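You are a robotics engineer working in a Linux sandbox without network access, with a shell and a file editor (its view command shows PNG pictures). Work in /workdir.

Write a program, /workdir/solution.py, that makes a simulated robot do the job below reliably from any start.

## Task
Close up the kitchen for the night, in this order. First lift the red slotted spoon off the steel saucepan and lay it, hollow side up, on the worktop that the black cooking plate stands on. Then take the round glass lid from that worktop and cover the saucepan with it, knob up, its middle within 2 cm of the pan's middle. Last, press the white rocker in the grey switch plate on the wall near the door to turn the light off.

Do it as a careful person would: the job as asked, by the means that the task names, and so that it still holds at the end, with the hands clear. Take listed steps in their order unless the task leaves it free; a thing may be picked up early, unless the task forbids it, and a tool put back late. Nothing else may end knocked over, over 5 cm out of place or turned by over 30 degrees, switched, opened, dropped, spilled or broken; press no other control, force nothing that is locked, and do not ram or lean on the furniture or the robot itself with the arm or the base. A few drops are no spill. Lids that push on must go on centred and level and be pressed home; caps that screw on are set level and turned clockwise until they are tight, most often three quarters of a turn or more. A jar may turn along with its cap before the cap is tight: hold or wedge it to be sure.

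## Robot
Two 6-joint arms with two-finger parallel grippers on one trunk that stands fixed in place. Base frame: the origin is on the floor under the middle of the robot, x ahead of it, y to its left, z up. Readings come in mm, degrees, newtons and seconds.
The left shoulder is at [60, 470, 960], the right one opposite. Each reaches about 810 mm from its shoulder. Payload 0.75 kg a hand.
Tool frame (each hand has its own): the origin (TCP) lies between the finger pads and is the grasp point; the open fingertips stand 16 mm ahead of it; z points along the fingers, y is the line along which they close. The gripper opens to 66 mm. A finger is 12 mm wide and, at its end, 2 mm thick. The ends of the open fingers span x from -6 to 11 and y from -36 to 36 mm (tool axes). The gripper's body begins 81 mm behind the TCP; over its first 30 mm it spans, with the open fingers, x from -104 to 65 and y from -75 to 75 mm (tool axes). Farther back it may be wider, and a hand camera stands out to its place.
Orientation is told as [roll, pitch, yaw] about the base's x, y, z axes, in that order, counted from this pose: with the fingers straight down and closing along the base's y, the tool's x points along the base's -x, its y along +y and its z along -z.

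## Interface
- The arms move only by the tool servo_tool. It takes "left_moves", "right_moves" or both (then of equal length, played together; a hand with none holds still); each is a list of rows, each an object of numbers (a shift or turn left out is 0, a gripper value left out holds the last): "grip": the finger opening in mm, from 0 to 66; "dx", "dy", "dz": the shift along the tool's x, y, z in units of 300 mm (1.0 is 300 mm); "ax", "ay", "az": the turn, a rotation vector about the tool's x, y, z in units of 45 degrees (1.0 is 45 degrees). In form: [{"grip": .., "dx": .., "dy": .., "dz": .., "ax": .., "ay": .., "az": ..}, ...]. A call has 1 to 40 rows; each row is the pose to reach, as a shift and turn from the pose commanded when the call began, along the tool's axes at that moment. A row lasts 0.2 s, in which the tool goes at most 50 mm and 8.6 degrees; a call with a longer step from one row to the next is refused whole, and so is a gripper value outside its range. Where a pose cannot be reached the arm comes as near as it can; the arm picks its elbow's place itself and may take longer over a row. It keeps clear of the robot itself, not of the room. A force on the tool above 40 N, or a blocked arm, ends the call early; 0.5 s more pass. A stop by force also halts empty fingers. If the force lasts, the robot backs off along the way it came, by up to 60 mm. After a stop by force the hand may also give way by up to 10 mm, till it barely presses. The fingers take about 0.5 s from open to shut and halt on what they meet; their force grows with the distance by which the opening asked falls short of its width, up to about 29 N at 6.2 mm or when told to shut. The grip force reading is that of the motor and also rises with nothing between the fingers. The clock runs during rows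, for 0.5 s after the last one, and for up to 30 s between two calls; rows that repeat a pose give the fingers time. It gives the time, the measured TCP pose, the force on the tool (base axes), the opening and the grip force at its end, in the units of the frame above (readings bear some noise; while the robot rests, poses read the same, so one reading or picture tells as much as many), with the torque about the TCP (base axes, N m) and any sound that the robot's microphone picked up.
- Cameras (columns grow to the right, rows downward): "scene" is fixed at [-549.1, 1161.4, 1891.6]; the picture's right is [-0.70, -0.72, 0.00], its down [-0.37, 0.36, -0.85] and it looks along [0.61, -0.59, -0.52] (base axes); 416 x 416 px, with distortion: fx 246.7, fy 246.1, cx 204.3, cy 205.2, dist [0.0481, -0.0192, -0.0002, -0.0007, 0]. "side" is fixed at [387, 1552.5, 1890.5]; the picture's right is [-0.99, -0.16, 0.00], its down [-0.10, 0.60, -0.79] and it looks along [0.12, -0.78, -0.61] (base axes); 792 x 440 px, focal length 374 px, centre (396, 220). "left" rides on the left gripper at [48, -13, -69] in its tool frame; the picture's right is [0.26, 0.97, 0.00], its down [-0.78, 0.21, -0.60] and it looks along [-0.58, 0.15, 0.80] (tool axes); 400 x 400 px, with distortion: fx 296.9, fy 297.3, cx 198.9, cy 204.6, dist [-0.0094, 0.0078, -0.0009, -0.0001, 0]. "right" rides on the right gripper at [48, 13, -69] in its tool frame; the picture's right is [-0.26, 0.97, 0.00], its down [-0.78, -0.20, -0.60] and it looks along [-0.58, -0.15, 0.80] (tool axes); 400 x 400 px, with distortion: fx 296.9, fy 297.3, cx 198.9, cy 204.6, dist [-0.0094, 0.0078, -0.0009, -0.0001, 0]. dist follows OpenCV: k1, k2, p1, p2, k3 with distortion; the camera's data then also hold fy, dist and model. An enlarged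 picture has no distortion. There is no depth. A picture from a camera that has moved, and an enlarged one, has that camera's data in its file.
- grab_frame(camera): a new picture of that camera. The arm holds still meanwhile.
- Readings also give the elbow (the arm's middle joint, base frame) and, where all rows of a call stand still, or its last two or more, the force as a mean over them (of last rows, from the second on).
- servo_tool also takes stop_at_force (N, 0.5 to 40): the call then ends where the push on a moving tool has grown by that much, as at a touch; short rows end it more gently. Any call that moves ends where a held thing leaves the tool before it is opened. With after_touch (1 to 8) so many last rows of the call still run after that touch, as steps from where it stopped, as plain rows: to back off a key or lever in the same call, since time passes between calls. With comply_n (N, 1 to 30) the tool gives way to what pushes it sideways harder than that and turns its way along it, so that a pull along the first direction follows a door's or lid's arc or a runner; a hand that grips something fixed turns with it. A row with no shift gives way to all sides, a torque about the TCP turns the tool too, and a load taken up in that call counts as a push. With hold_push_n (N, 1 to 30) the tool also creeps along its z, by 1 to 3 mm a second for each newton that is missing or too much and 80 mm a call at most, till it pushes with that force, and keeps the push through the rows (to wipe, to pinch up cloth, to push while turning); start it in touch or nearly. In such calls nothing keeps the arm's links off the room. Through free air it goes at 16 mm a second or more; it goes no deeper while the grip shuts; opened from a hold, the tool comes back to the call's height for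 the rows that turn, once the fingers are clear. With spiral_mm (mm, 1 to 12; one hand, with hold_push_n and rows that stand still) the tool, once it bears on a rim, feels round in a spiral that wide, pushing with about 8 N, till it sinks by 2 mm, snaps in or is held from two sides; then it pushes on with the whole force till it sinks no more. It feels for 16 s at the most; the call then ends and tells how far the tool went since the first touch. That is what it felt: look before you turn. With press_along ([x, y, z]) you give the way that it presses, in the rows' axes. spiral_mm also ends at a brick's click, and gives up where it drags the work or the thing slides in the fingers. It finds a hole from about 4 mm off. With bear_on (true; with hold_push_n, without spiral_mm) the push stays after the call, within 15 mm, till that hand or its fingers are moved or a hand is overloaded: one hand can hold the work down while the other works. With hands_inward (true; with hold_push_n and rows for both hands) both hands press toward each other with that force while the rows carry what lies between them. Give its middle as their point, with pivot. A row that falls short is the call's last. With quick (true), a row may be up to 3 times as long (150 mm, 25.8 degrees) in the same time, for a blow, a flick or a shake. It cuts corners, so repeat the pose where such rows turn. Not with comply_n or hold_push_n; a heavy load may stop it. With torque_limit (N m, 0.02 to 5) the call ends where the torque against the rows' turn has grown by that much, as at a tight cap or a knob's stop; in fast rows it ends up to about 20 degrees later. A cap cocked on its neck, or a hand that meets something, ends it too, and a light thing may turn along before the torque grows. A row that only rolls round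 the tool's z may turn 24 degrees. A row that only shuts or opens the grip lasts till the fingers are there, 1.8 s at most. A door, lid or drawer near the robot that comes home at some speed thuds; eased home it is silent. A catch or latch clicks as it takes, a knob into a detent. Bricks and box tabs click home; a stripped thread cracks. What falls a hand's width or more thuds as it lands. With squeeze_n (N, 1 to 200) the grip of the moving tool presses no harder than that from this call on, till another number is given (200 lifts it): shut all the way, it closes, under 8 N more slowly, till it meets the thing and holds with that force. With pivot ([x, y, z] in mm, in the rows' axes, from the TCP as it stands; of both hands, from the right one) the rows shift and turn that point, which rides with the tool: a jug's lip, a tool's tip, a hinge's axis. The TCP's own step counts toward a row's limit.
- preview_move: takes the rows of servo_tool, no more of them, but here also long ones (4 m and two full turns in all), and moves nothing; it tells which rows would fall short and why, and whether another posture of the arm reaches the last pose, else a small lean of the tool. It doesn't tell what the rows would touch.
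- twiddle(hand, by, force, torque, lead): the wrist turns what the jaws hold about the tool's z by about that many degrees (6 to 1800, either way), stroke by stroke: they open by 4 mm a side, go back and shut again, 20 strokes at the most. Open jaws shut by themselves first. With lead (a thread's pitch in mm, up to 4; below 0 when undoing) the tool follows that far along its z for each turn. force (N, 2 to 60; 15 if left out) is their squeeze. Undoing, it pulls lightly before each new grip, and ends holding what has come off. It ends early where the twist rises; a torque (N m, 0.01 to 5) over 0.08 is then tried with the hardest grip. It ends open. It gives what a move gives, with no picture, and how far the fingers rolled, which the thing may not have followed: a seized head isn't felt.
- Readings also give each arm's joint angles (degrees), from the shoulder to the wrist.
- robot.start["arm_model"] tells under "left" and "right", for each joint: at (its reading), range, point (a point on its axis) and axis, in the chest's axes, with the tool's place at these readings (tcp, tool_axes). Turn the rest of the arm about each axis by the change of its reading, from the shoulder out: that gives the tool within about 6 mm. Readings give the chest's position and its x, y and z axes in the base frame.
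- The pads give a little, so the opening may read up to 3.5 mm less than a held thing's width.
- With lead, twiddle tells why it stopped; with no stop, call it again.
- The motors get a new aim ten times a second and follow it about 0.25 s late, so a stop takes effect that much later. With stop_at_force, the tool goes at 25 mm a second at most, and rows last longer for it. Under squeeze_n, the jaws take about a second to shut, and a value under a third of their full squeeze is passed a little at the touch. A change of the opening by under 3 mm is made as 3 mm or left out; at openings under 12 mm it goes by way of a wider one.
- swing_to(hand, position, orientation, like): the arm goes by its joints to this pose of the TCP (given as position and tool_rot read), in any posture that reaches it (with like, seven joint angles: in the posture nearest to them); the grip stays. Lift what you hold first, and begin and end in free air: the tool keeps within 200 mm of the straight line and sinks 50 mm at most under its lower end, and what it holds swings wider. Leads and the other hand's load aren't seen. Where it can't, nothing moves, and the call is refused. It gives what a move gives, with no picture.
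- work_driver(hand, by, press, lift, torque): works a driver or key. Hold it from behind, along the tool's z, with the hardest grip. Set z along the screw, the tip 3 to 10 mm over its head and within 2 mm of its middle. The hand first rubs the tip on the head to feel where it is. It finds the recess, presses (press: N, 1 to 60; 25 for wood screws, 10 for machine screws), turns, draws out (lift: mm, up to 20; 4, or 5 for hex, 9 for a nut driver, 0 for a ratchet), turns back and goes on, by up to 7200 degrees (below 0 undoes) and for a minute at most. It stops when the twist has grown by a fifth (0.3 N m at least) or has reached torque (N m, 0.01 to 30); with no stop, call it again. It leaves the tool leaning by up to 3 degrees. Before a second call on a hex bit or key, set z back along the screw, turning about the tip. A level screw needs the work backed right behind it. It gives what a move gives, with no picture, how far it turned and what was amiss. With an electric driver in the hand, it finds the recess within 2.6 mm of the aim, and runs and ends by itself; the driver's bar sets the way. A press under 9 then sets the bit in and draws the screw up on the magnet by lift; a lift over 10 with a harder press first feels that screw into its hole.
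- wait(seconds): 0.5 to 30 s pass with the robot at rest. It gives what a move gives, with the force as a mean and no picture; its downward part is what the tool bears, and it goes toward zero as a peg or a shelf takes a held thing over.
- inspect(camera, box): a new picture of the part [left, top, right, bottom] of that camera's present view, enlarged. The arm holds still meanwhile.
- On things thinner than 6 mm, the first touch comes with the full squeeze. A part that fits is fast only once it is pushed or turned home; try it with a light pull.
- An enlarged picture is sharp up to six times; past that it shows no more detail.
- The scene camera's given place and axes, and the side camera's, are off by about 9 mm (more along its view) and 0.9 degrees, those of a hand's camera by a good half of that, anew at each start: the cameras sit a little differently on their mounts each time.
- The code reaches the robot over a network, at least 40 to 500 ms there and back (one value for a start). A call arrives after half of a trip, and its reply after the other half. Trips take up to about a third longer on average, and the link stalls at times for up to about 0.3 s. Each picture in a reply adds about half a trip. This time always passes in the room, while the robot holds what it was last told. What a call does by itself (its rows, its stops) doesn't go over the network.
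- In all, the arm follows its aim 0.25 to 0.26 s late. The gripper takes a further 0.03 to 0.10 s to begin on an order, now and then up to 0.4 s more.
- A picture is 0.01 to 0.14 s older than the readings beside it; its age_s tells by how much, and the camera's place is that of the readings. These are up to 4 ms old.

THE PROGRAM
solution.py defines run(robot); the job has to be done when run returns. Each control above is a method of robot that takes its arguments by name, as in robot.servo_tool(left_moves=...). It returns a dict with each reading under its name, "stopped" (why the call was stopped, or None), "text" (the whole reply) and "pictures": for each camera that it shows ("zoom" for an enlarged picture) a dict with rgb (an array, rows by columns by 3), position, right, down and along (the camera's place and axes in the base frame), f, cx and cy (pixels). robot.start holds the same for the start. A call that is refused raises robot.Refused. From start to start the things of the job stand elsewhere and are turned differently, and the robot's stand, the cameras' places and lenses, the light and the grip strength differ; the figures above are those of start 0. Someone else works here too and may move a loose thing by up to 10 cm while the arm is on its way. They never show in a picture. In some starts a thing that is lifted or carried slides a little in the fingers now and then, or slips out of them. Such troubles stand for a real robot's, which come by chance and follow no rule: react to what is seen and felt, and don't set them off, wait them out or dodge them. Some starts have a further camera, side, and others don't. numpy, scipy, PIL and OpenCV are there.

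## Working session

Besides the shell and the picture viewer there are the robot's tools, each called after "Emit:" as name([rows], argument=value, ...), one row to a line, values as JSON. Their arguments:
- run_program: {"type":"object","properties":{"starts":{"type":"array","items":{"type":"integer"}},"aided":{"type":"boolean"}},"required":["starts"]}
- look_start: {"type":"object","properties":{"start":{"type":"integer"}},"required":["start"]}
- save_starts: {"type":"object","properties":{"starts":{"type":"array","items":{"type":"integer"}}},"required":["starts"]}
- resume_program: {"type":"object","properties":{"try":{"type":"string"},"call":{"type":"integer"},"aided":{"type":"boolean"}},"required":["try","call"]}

Start 0 reads:
time: 0.0
left_position: [300.4, 469.8, 1158.3]
left_tool_rot: [0.1, 0.3, 0.1]
left_ft_force: [-0.2, 0.6, -0.4]
left_ft_torque: [-0.01, 0.03, -0.01]
left_gripper_width: 66.0
left_finger_force: 0.1
left_joint angles: [0.1, -19.3, 0.0, 90.8, -0.1, 108.9, 0.1]
left_elbow: [17.0, 470.1, 1263.0]
right_position: [300.6, -470.1, 1158.1]
right_tool_rot: [0.1, 0.4, -0.2]
right_ft_force: [-0.2, -0.2, 0.0]
right_ft_torque: [-0.02, -0.04, -0.01]
right_gripper_width: 66.0
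right_finger_force: 0.1
right_joint angles: [0.0, -19.3, 0.0, 90.8, 0.1, 108.9, 0.1]
right_elbow: [17.1, -469.9, 1263.0]
chest position: [0.0, 0.2, 960.1]
chest axes: [[1.0, 0.0, 0.0], [0.0, 1.0, 0.0], [0.0, 0.0, 1.0]]
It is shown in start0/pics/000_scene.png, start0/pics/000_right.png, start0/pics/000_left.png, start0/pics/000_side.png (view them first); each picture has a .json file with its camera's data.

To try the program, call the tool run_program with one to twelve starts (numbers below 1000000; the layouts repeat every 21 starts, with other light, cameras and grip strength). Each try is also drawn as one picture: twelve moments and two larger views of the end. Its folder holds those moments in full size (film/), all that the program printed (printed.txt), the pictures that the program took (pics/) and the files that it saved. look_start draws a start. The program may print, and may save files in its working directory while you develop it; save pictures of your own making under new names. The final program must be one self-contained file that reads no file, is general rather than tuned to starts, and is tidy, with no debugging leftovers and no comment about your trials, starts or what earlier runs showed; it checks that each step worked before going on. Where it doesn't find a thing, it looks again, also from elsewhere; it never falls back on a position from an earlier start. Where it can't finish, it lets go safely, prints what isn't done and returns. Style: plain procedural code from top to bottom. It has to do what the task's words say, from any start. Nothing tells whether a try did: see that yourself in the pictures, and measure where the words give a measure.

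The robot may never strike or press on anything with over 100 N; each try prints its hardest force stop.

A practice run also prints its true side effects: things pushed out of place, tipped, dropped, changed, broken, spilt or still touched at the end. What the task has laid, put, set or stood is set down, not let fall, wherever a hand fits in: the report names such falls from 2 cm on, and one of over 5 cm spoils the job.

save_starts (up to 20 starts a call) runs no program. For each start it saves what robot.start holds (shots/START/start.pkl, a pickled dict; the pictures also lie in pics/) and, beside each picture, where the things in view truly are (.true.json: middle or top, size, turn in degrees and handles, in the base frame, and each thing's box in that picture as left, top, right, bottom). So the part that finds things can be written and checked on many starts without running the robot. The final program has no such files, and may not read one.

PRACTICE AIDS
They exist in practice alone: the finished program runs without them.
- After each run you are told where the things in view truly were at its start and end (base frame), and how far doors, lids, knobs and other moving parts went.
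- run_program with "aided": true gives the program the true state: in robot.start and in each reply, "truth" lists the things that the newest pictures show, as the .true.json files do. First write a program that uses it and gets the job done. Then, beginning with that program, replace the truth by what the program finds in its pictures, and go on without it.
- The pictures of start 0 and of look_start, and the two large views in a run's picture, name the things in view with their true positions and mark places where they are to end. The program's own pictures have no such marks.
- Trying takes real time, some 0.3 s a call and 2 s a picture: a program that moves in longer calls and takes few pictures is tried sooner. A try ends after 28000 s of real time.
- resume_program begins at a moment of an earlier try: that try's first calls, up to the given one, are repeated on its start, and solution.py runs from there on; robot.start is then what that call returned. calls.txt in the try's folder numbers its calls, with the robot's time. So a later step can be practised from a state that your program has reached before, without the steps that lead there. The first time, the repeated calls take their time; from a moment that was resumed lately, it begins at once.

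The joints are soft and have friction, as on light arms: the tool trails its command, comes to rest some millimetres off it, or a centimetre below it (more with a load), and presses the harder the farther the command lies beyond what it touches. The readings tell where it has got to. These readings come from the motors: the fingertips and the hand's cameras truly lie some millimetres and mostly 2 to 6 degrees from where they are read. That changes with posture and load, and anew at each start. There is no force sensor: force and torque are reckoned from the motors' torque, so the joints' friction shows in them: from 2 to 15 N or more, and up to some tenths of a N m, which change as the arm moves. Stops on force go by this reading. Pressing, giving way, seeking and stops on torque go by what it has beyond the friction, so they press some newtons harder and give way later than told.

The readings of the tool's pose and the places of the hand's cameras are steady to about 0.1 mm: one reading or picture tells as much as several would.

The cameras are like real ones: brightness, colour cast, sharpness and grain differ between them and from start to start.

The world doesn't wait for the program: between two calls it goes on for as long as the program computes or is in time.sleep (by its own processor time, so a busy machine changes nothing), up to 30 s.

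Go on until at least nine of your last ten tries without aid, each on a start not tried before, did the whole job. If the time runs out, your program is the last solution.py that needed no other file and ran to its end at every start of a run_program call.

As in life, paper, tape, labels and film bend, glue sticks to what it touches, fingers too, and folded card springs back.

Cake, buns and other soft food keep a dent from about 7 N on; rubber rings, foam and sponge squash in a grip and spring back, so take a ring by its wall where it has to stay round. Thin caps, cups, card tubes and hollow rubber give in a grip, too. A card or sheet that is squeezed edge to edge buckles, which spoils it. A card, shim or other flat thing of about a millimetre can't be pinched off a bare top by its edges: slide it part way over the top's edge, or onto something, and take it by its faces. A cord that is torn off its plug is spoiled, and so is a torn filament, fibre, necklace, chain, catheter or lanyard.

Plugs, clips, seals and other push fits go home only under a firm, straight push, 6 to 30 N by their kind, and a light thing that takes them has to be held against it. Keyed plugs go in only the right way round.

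```bash
cd /workdir; ls -laR . | head -50; cat start0/pics/*.json; nproc; free -g; python3 -V; pip list 2>/dev/null
```

```text
.:
total 16
drwxr-xr-x  4 agent agent 4096 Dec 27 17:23 .
drwxr-xr-x 22 root  root  4096 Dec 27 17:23 ..
drwxr-xr-x  2 agent agent 4096 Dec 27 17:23 pics
drwxr-xr-x  3 agent agent 4096 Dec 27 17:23 start0

./pics:
total 8
drwxr-xr-x 2 agent agent 4096 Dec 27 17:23 .
drwxr-xr-x 4 agent agent 4096 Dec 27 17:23 ..

./start0:
total 12
drwxr-xr-x 3 agent agent 4096 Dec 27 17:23 .
drwxr-xr-x 4 agent agent 4096 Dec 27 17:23 ..
drwxr-xr-x 2 agent agent 4096 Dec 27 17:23 pics

./start0/pics:
total 1032
drwxr-xr-x 2 agent agent   4096 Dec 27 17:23 .
drwxr-xr-x 3 agent agent   4096 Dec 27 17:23 ..
-rw-r--r-- 1 agent agent    273 Jan  1  1970 000_left.json
-rw-r--r-- 1 agent agent 239554 Jan  1  1970 000_left.png
-rw-r--r-- 1 agent agent    277 Jan  1  1970 000_right.json
-rw-r--r-- 1 agent agent 171399 Jan  1  1970 000_right.png
-rw-r--r-- 1 agent agent    277 Jan  1  1970 000_scene.json
-rw-r--r-- 1 agent agent 220681 Jan  1  1970 000_scene.png
-rw-r--r-- 1 agent agent    196 Jan  1  1970 000_side.json
-rw-r--r-- 1 agent agent 396598 Jan  1  1970 000_side.png
{"position": [251.9, 457.0, 1227.1], "right": [-0.2584, 0.9661, 0.0013], "down": [0.7789, 0.2076, 0.5918], "along": [0.5714, 0.154, -0.806], "f": 296.9, "cx": 198.9, "cy": 204.6, "fy": 297.3, "dist": [-0.0094, 0.0078, -0.0009, -0.0001, 0], "model": "radial", "age_s": 0.03}{"position": [254.0, -457.3, 1228.0], "right": [0.2589, 0.9659, -0.002], "down": [0.7794, -0.2077, 0.591], "along": [0.5704, -0.1545, -0.8066], "f": 296.9, "cx": 198.9, "cy": 204.6, "fy": 297.3, "dist": [-0.0094, 0.0078, -0.0009, -0.0001, 0], "model": "radial", "age_s": 0.045}{"position": [-549.1, 1161.4, 1891.6], "right": [-0.6971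, -0.717, 0.0], "down": [-0.374, 0.3636, -0.8532], "along": [0.6118, -0.5947, -0.5216], "f": 246.7, "cx": 204.3, "cy": 205.2, "fy": 246.1, "dist": [0.0481, -0.0192, -0.0002, -0.0007, 0], "model": "radial", "age_s": 0.023}{"position": [387.0, 1552.5, 1890.5], "right": [-0.9875, -0.1577, 0.0], "down": [-0.0963, 0.603, -0.7919], "along": [0.1249, -0.782, -0.6107], "f": 373.6, "cx": 396.0, "cy": 220.0, "age_s": 0.045}2
               total        used        free      shared  buff/cache   available
Mem:               3           0           3           0           0           3
Swap:              0           0           0
Python 3.13.15
```

View /workdir/start0/pics/000_scene.png

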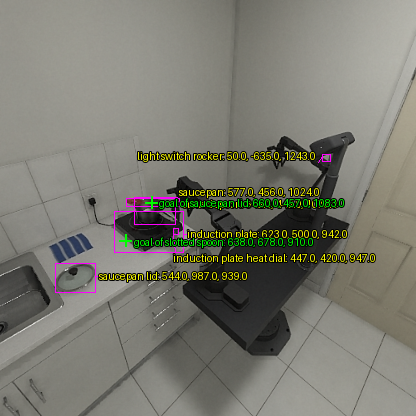

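View /workdir/start0/pics/000_side.png

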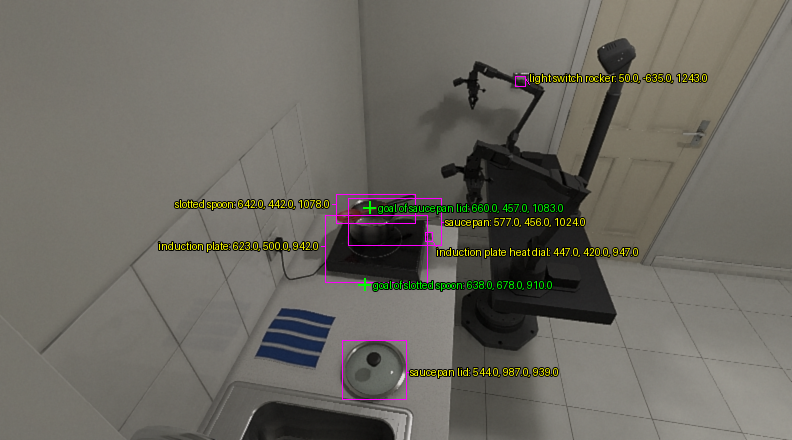

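View /workdir/start0/pics/000_left.png

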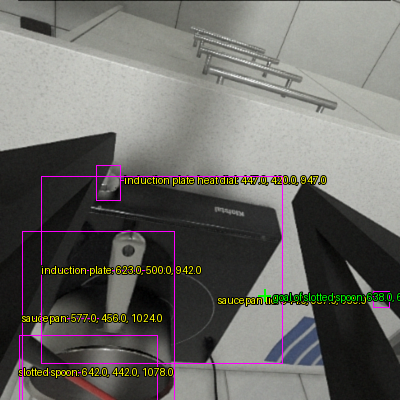

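View /workdir/start0/pics/000_right.png

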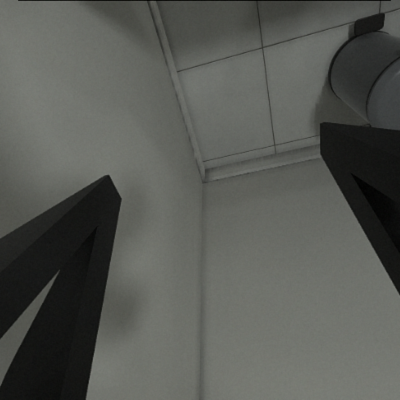

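Emit:
save_starts(starts=[0,1,2,3,4,5,6,7,8,9,10,11,12,13,14,15,16,17,18,19])

```text
shots/0: start.pkl, pics/000_scene.true.json, pics/000_right.true.json, pics/000_left.true.json, pics/000_side.true.json
shots/1: start.pkl, pics/000_scene.true.json, pics/000_right.true.json, pics/000_left.true.json, pics/000_side.true.json
shots/2: start.pkl, pics/000_scene.true.json, pics/000_right.true.json, pics/000_left.true.json, pics/000_side.true.json
shots/3: start.pkl, pics/000_scene.true.json, pics/000_right.true.json, pics/000_left.true.json, pics/000_side.true.json
shots/4: start.pkl, pics/000_scene.true.json, pics/000_right.true.json, pics/000_left.true.json, pics/000_side.true.json
shots/5: start.pkl, pics/000_scene.true.json, pics/000_right.true.json, pics/000_left.true.json, pics/000_side.true.json
shots/6: start.pkl, pics/000_scene.true.json, pics/000_right.true.json, pics/000_left.true.json, pics/000_side.true.json
shots/7: start.pkl, pics/000_scene.true.json, pics/000_right.true.json, pics/000_left.true.json, pics/000_side.true.json
shots/8: start.pkl, pics/000_scene.true.json, pics/000_right.true.json, pics/000_left.true.json, pics/000_side.true.json
shots/9: start.pkl, pics/000_scene.true.json, pics/000_right.true.json, pics/000_left.true.json, pics/000_side.true.json
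shots/10: start.pkl, pics/000_scene.true.json, pics/000_right.true.json, pics/000_left.true.json, pics/000_side.true.json
shots/11: start.pkl, pics/000_scene.true.json, pics/000_right.true.json, pics/000_left.true.json, pics/000_side.true.json
shots/12: start.pkl, pics/000_scene.true.json, pics/000_right.true.json, pics/000_left.true.json, pics/000_side.true.json
shots/13: start.pkl, pics/000_scene.true.json, pics/000_right.true.json, pics/000_left.true.json, pics/000_side.true.json
shots/14: start.pkl, pics/000_scene.true.json, pics/000_right.true.json, pics/000_left.true.json, pics/000_side.true.json
shots/15: start.pkl, pics/000_scene.true.json, pics/000_right.true.json, pics/000_left.true.json, pics/000_side.true.json
shots/16: start.pkl, pics/000_scene.true.json, pics/000_right.true.json, pics/000_left.true.json, pics/000_side.true.json
shots/17: start.pkl, pics/000_scene.true.json, pics/000_right.true.json, pics/000_left.true.json, pics/000_side.true.json
shots/18: start.pkl, pics/000_scene.true.json, pics/000_right.true.json, pics/000_left.true.json, pics/000_side.true.json
shots/19: start.pkl, pics/000_scene.true.json, pics/000_right.true.json, pics/000_left.true.json, pics/000_side.true.json
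```

```bash
cd /workdir; ls -la shots/0 shots/0/pics; cat shots/0/pics/000_scene.true.json; echo; cat shots/0/pics/000_left.true.json; echo; python3 -c "
import pickle,pprint
s=pickle.load(open('shots/0/start.pkl','rb'))
for k,v in s.items():
    if k=='pictures':
        for c,p in v.items():
            print(c,{kk:(vv if kk!='rgb' else vv.shape) for kk,vv in p.items()})
    else:
        print(k); pprint.pprint(v,width=200)
"; python3 -c "import cv2,scipy,numpy,PIL;print(cv2.__version__,scipy.__version__,numpy.__version__,PIL.__version__)"; python3 -c "import matplotlib"; python3 -c "import torch"; python3 -c "import sklearn"
```

```text
shots/0:
total 2484
drwxr-xr-x  3 agent agent    4096 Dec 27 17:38 .
drwxr-xr-x 22 agent agent    4096 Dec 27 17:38 ..
drwxr-xr-x  2 agent agent    4096 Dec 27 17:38 pics
-rw-r--r--  1 agent agent 2529951 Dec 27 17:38 start.pkl

shots/0/pics:
total 1060
drwxr-xr-x 2 agent agent   4096 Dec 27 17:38 .
drwxr-xr-x 3 agent agent   4096 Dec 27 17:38 ..
-rw-r--r-- 1 agent agent    273 Jan  1  1970 000_left.json
-rw-r--r-- 1 agent agent 240711 Jan  1  1970 000_left.png
-rw-r--r-- 1 agent agent   1408 Jan  1  1970 000_left.true.json
-rw-r--r-- 1 agent agent    277 Jan  1  1970 000_right.json
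-rw-r--r-- 1 agent agent 183229 Jan  1  1970 000_right.png
-rw-r--r-- 1 agent agent   1267 Jan  1  1970 000_right.true.json
-rw-r--r-- 1 agent agent    277 Jan  1  1970 000_scene.json
-rw-r--r-- 1 agent agent 215750 Jan  1  1970 000_scene.png
-rw-r--r-- 1 agent agent   1439 Jan  1  1970 000_scene.true.json
-rw-r--r-- 1 agent agent    196 Jan  1  1970 000_side.json
-rw-r--r-- 1 agent agent 398178 Jan  1  1970 000_side.png
-rw-r--r-- 1 agent agent   1439 Jan  1  1970 000_side.true.json
{"time_s": 0.0, "things": [{"name": "slotted spoon", "centre": [642.0, 442.0, 1078.0], "size": [324.0, 66.0, 23.0], "yaw": 40.0, "tilt": 1, "foot_top_z": [1064.0, 1092.0], "handles": [[563.0, 375.0, 1073.0]], "box": [126, 198, 179, 206]}, {"name": "right sink unit worktop", "top": [638.0, 678.0, 910.0], "size": [747.0, 596.0], "yaw": -90.0}, {"name": "saucepan lid", "centre": [544.0, 987.0, 939.0], "size": [180.0, 180.0, 58.0], "yaw": 55.0, "tilt": 0, "foot_top_z": [910.0, 968.0], "handles": [[544.0, 987.0, 962.0]], "box": [55, 263, 95, 292]}, {"name": "saucepan", "centre": [577.0, 456.0, 1024.0], "size": [344.0, 178.0, 97.0], "yaw": -180.0, "tilt": 0, "foot_top_z": [975.0, 1072.0], "handles": [[468.0, 456.0, 1060.0]], "box": [134, 197, 175, 224]}, {"name": "light switch rocker", "centre": [50.0, -635.0, 1243.0], "handles": [[50.0, -635.0, 1223.0]], "moves": "turns", "axis": [-1.0, 0.0, 0.0], "pivot": [50.0, -636.0, 1243.0], "now": 7.0, "shut_open": [-7.0, 7.0], "box": [322, 154, 330, 161]}, {"name": "induction plate heat dial", "centre": [447.0, 420.0, 947.0], "handles": [[448.0, 420.0, 947.0]], "moves": "turns", "axis": [-0.98, 0.0, 0.22], "pivot": [457.0, 420.0, 944.0], "now": 210.0, "shut_open": [210.0, 0.0], "box": [173, 228, 178, 234]}, {"name": "induction plate", "centre": [623.0, 500.0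, 942.0], "size": [290.0, 340.0, 65.0], "yaw": -90.0, "tilt": 0, "foot_top_z": [910.0, 975.0], "box": [114, 211, 183, 252]}]}
{"time_s": 0.0, "things": [{"name": "slotted spoon", "centre": [642.0, 442.0, 1078.0], "size": [324.0, 66.0, 23.0], "yaw": 40.0, "tilt": 1, "foot_top_z": [1064.0, 1092.0], "handles": [[563.0, 375.0, 1073.0]], "box": [19, 335, 157, 408]}, {"name": "right sink unit worktop", "top": [638.0, 678.0, 910.0], "size": [747.0, 596.0], "yaw": -90.0}, {"name": "saucepan lid", "centre": [544.0, 987.0, 939.0], "size": [180.0, 180.0, 58.0], "yaw": 55.0, "tilt": 0, "foot_top_z": [910.0, 968.0], "handles": [[544.0, 987.0, 962.0]], "box": [373, 291, 389, 307]}, {"name": "saucepan", "centre": [577.0, 456.0, 1024.0], "size": [344.0, 178.0, 97.0], "yaw": -180.0, "tilt": 0, "foot_top_z": [975.0, 1072.0], "handles": [[468.0, 456.0, 1060.0]], "box": [22, 231, 174, 408]}, {"name": "light switch rocker", "centre": [50.0, -635.0, 1243.0], "handles": [[50.0, -635.0, 1223.0]], "moves": "turns", "axis": [-1.0, 0.0, 0.0], "pivot": [50.0, -636.0, 1243.0], "now": 7.0, "shut_open": [-7.0, 7.0]}, {"name": "induction plate heat dial", "centre": [447.0, 420.0, 947.0], "handles": [[448.0, 420.0, 947.0]], "moves": "turns", "axis": [-0.98, 0.0, 0.22], "pivot": [457.0, 420.0, 944.0], "now": 210.0, "shut_open": [210.0, 0.0], "box": [96, 165, 120, 200]}, {"name": "induction plate", "centre": [623.0, 500.0, 942.0], "size": [290.0, 340.0, 65.0], "yaw": -90.0, "tilt": 0, "foot_top_z": [910.0, 975.0], "box": [41, 175, 282, 363]}]}
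stopped
None
text
('time: 0.0\n'
 'left_position: [300.4, 469.8, 1158.3]\n'
 'left_tool_rot: [0.1, 0.3, 0.1]\n'
 'left_ft_force: [-0.2, 0.6, -0.4]\n'
 'left_ft_torque: [-0.01, 0.03, -0.01]\n'
 'left_gripper_width: 66.0\n'
 'left_finger_force: 0.1\n'
 'left_joint angles: [0.1, -19.3, 0.0, 90.8, -0.1, 108.9, 0.1]\n'
 'left_elbow: [17.0, 470.1, 1263.0]\n'
 'right_position: [300.6, -470.1, 1158.1]\n'
 'right_tool_rot: [0.1, 0.4, -0.2]\n'
 'right_ft_force: [-0.2, -0.2, 0.0]\n'
 'right_ft_torque: [-0.02, -0.04, -0.01]\n'
 'right_gripper_width: 66.0\n'
 'right_finger_force: 0.1\n'
 'right_joint angles: [0.0, -19.3, 0.0, 90.8, 0.1, 108.9, 0.1]\n'
 'right_elbow: [17.1, -469.9, 1263.0]\n'
 'chest position: [0.0, 0.2, 960.1]\n'
 'chest axes: [[1.0, 0.0, 0.0], [0.0, 1.0, 0.0], [0.0, 0.0, 1.0]]')
time
0.0
left_position
[300.4, 469.8, 1158.3]
left_tool_rot
[0.1, 0.3, 0.1]
left_ft_force
[-0.2, 0.6, -0.4]
left_ft_torque
[-0.01, 0.03, -0.01]
left_gripper_width
66.0
left_finger_force
0.1
left_joint angles
[0.1, -19.3, 0.0, 90.8, -0.1, 108.9, 0.1]
left_elbow
[17.0, 470.1, 1263.0]
right_position
[300.6, -470.1, 1158.1]
right_tool_rot
[0.1, 0.4, -0.2]
right_ft_force
[-0.2, -0.2, 0.0]
right_ft_torque
[-0.02, -0.04, -0.01]
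right_gripper_width
66.0
right_finger_force
0.1
right_joint angles
[0.0, -19.3, 0.0, 90.8, 0.1, 108.9, 0.1]
right_elbow
[17.1, -469.9, 1263.0]
chest position
[0.0, 0.2, 960.1]
chest axes
[[1.0, 0.0, 0.0], [0.0, 1.0, 0.0], [0.0, 0.0, 1.0]]
scene {'position': array([-549.1, 1161.4, 1891.6]), 'right': array([-0.6971, -0.717 ,  0.    ]), 'down': array([-0.374 ,  0.3636, -0.8532]), 'along': array([ 0.6118, -0.5947, -0.5216]), 'f': 246.7, 'cx': 204.3, 'cy': 205.2, 'fy': 246.1, 'dist': array([ 0.0481, -0.0192, -0.0002, -0.0007,  0.    ]), 'model': 'radial', 'age_s': 0.023, 'rgb': (416, 416, 3)}
right {'position': array([ 254. , -457.3, 1228. ]), 'right': array([ 0.2589,  0.9659, -0.002 ]), 'down': array([ 0.7794, -0.2077,  0.591 ]), 'along': array([ 0.5704, -0.1545, -0.8066]), 'f': 296.9, 'cx': 198.9, 'cy': 204.6, 'fy': 297.3, 'dist': array([-0.0094,  0.0078, -0.0009, -0.0001,  0.    ]), 'model': 'radial', 'age_s': 0.045, 'rgb': (400, 400, 3)}
left {'position': array([ 251.9,  457. , 1227.1]), 'right': array([-0.2584,  0.9661,  0.0013]), 'down': array([0.7789, 0.2076, 0.5918]), 'along': array([ 0.5714,  0.154 , -0.806 ]), 'f': 296.9, 'cx': 198.9, 'cy': 204.6, 'fy': 297.3, 'dist': array([-0.0094,  0.0078, -0.0009, -0.0001,  0.    ]), 'model': 'radial', 'age_s': 0.03, 'rgb': (400, 400, 3)}
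side {'position': array([ 387. , 1552.5, 1890.5]), 'right': array([-0.9875, -0.1577,  0.    ]), 'down': array([-0.0963,  0.603 , -0.7919]), 'along': array([ 0.1249, -0.782 , -0.6107]), 'f': 373.6, 'cx': 396.0, 'cy': 220.0, 'age_s': 0.045, 'rgb': (440, 792, 3)}
arm_model
{'left': {'at': [0.08, -19.29, 0.0, 90.8, -0.05, 108.87, 0.13],
          'axis': [[0.0, 0.0, -1.0], [0.0014, 1.0, 0.0], [0.0, 0.0, 0.0], [0.0014, 1.0, 0.0], [-0.9484, 0.0013, -0.3171], [0.0011, 1.0, 0.0009], [0.0066, -0.0009, 1.0]],
          'point': [[60.0, 470.0, -48.1], [60.0, 470.0, 0.0], [60.0, 470.0, 0.0], [17.1, 470.1, 302.8], [206.8, 469.8, 366.3], [301.6, 469.7, 398.0], [300.9, 469.8, 293.2]],
          'range': [[-175.0, 175.0], [-104.0, 70.0], [0.0, 0.0], [2.0, 178.0], [-175.0, 175.0], [-105.0, 126.0], [-175.0, 175.0]],
          'slides': [False, False, False, False, False, False, False],
          'tcp': [300.4, 469.8, 198.2],
          'tool_axes': [[-1.0, -0.002, 0.0058], [-0.002, 1.0, 0.0009], [-0.0058, 0.0009, -1.0]]},
 'right': {'at': [-0.04, -19.26, 0.0, 90.8, 0.06, 108.89, 0.13],
           'axis': [[0.0, 0.0, 1.0], [0.0007, 1.0, 0.0], [0.0, 0.0, 0.0], [0.0007, 1.0, 0.0], [0.9486, -0.0007, 0.3166], [0.0004, 1.0, 0.0011], [-0.0076, 0.0011, -1.0]],
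           'point': [[60.0, -470.0, -48.0], [60.0, -470.0, 0.0], [60.0, -470.0, 0.0], [17.3, -470.0, 302.9], [207.0, -470.1, 366.2], [301.8, -470.2, 397.8], [301.0, -470.1, 293.1]],
           'range': [[-175.0, 175.0], [-104.0, 70.0], [0.0, 0.0], [2.0, 178.0], [-175.0, 175.0], [-105.0, 126.0], [-175.0, 175.0]],
           'slides': [False, False, False, False, False, False, False],
           'tcp': [300.4, -470.0, 198.1],
           'tool_axes': [[-1.0, 0.0034, 0.0068], [0.0034, 1.0, 0.001], [-0.0068, 0.0011, -1.0]]}}
4.12.0 1.16.1 2.3.5 12.3.0Traceback (most recent call last):
  File "<string>", line 1, in <module>
    import matplotlib
ModuleNotFoundError: No module named 'matplotlib'
Traceback (most recent call last):
  File "<string>", line 1, in <module>
    import torch
ModuleNotFoundError: No module named 'torch'
Traceback (most recent call last):
  File "<string>", line 1, in <module>
    import sklearn
ModuleNotFoundError: No module named 'sklearn'
```

Emit:
save_starts(starts=[20,21,22,23,24,25,26,27,28,29,30,31,32,33,34,35,36,37,38,39])

```text
shots/20: start.pkl, pics/000_scene.true.json, pics/000_right.true.json, pics/000_left.true.json, pics/000_side.true.json
shots/21: start.pkl, pics/000_scene.true.json, pics/000_right.true.json, pics/000_left.true.json, pics/000_side.true.json
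shots/22: start.pkl, pics/000_scene.true.json, pics/000_right.true.json, pics/000_left.true.json, pics/000_side.true.json
shots/23: start.pkl, pics/000_scene.true.json, pics/000_right.true.json, pics/000_left.true.json, pics/000_side.true.json
shots/24: start.pkl, pics/000_scene.true.json, pics/000_right.true.json, pics/000_left.true.json, pics/000_side.true.json
shots/25: start.pkl, pics/000_scene.true.json, pics/000_right.true.json, pics/000_left.true.json, pics/000_side.true.json
shots/26: start.pkl, pics/000_scene.true.json, pics/000_right.true.json, pics/000_left.true.json, pics/000_side.true.json
shots/27: start.pkl, pics/000_scene.true.json, pics/000_right.true.json, pics/000_left.true.json, pics/000_side.true.json
shots/28: start.pkl, pics/000_scene.true.json, pics/000_right.true.json, pics/000_left.true.json, pics/000_side.true.json
shots/29: start.pkl, pics/000_scene.true.json, pics/000_right.true.json, pics/000_left.true.json, pics/000_side.true.json
shots/30: start.pkl, pics/000_scene.true.json, pics/000_right.true.json, pics/000_left.true.json, pics/000_side.true.json
shots/31: start.pkl, pics/000_scene.true.json, pics/000_right.true.json, pics/000_left.true.json, pics/000_side.true.json
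shots/32: start.pkl, pics/000_scene.true.json, pics/000_right.true.json, pics/000_left.true.json, pics/000_side.true.json
shots/33: start.pkl, pics/000_scene.true.json, pics/000_right.true.json, pics/000_left.true.json, pics/000_side.true.json
shots/34: start.pkl, pics/000_scene.true.json, pics/000_right.true.json, pics/000_left.true.json, pics/000_side.true.json
shots/35: start.pkl, pics/000_scene.true.json, pics/000_right.true.json, pics/000_left.true.json, pics/000_side.true.json
shots/36: start.pkl, pics/000_scene.true.json, pics/000_right.true.json, pics/000_left.true.json, pics/000_side.true.json
shots/37: start.pkl, pics/000_scene.true.json, pics/000_right.true.json, pics/000_left.true.json, pics/000_side.true.json
shots/38: start.pkl, pics/000_scene.true.json, pics/000_right.true.json, pics/000_left.true.json, pics/000_side.true.json
shots/39: start.pkl, pics/000_scene.true.json, pics/000_right.true.json, pics/000_left.true.json, pics/000_side.true.json
```

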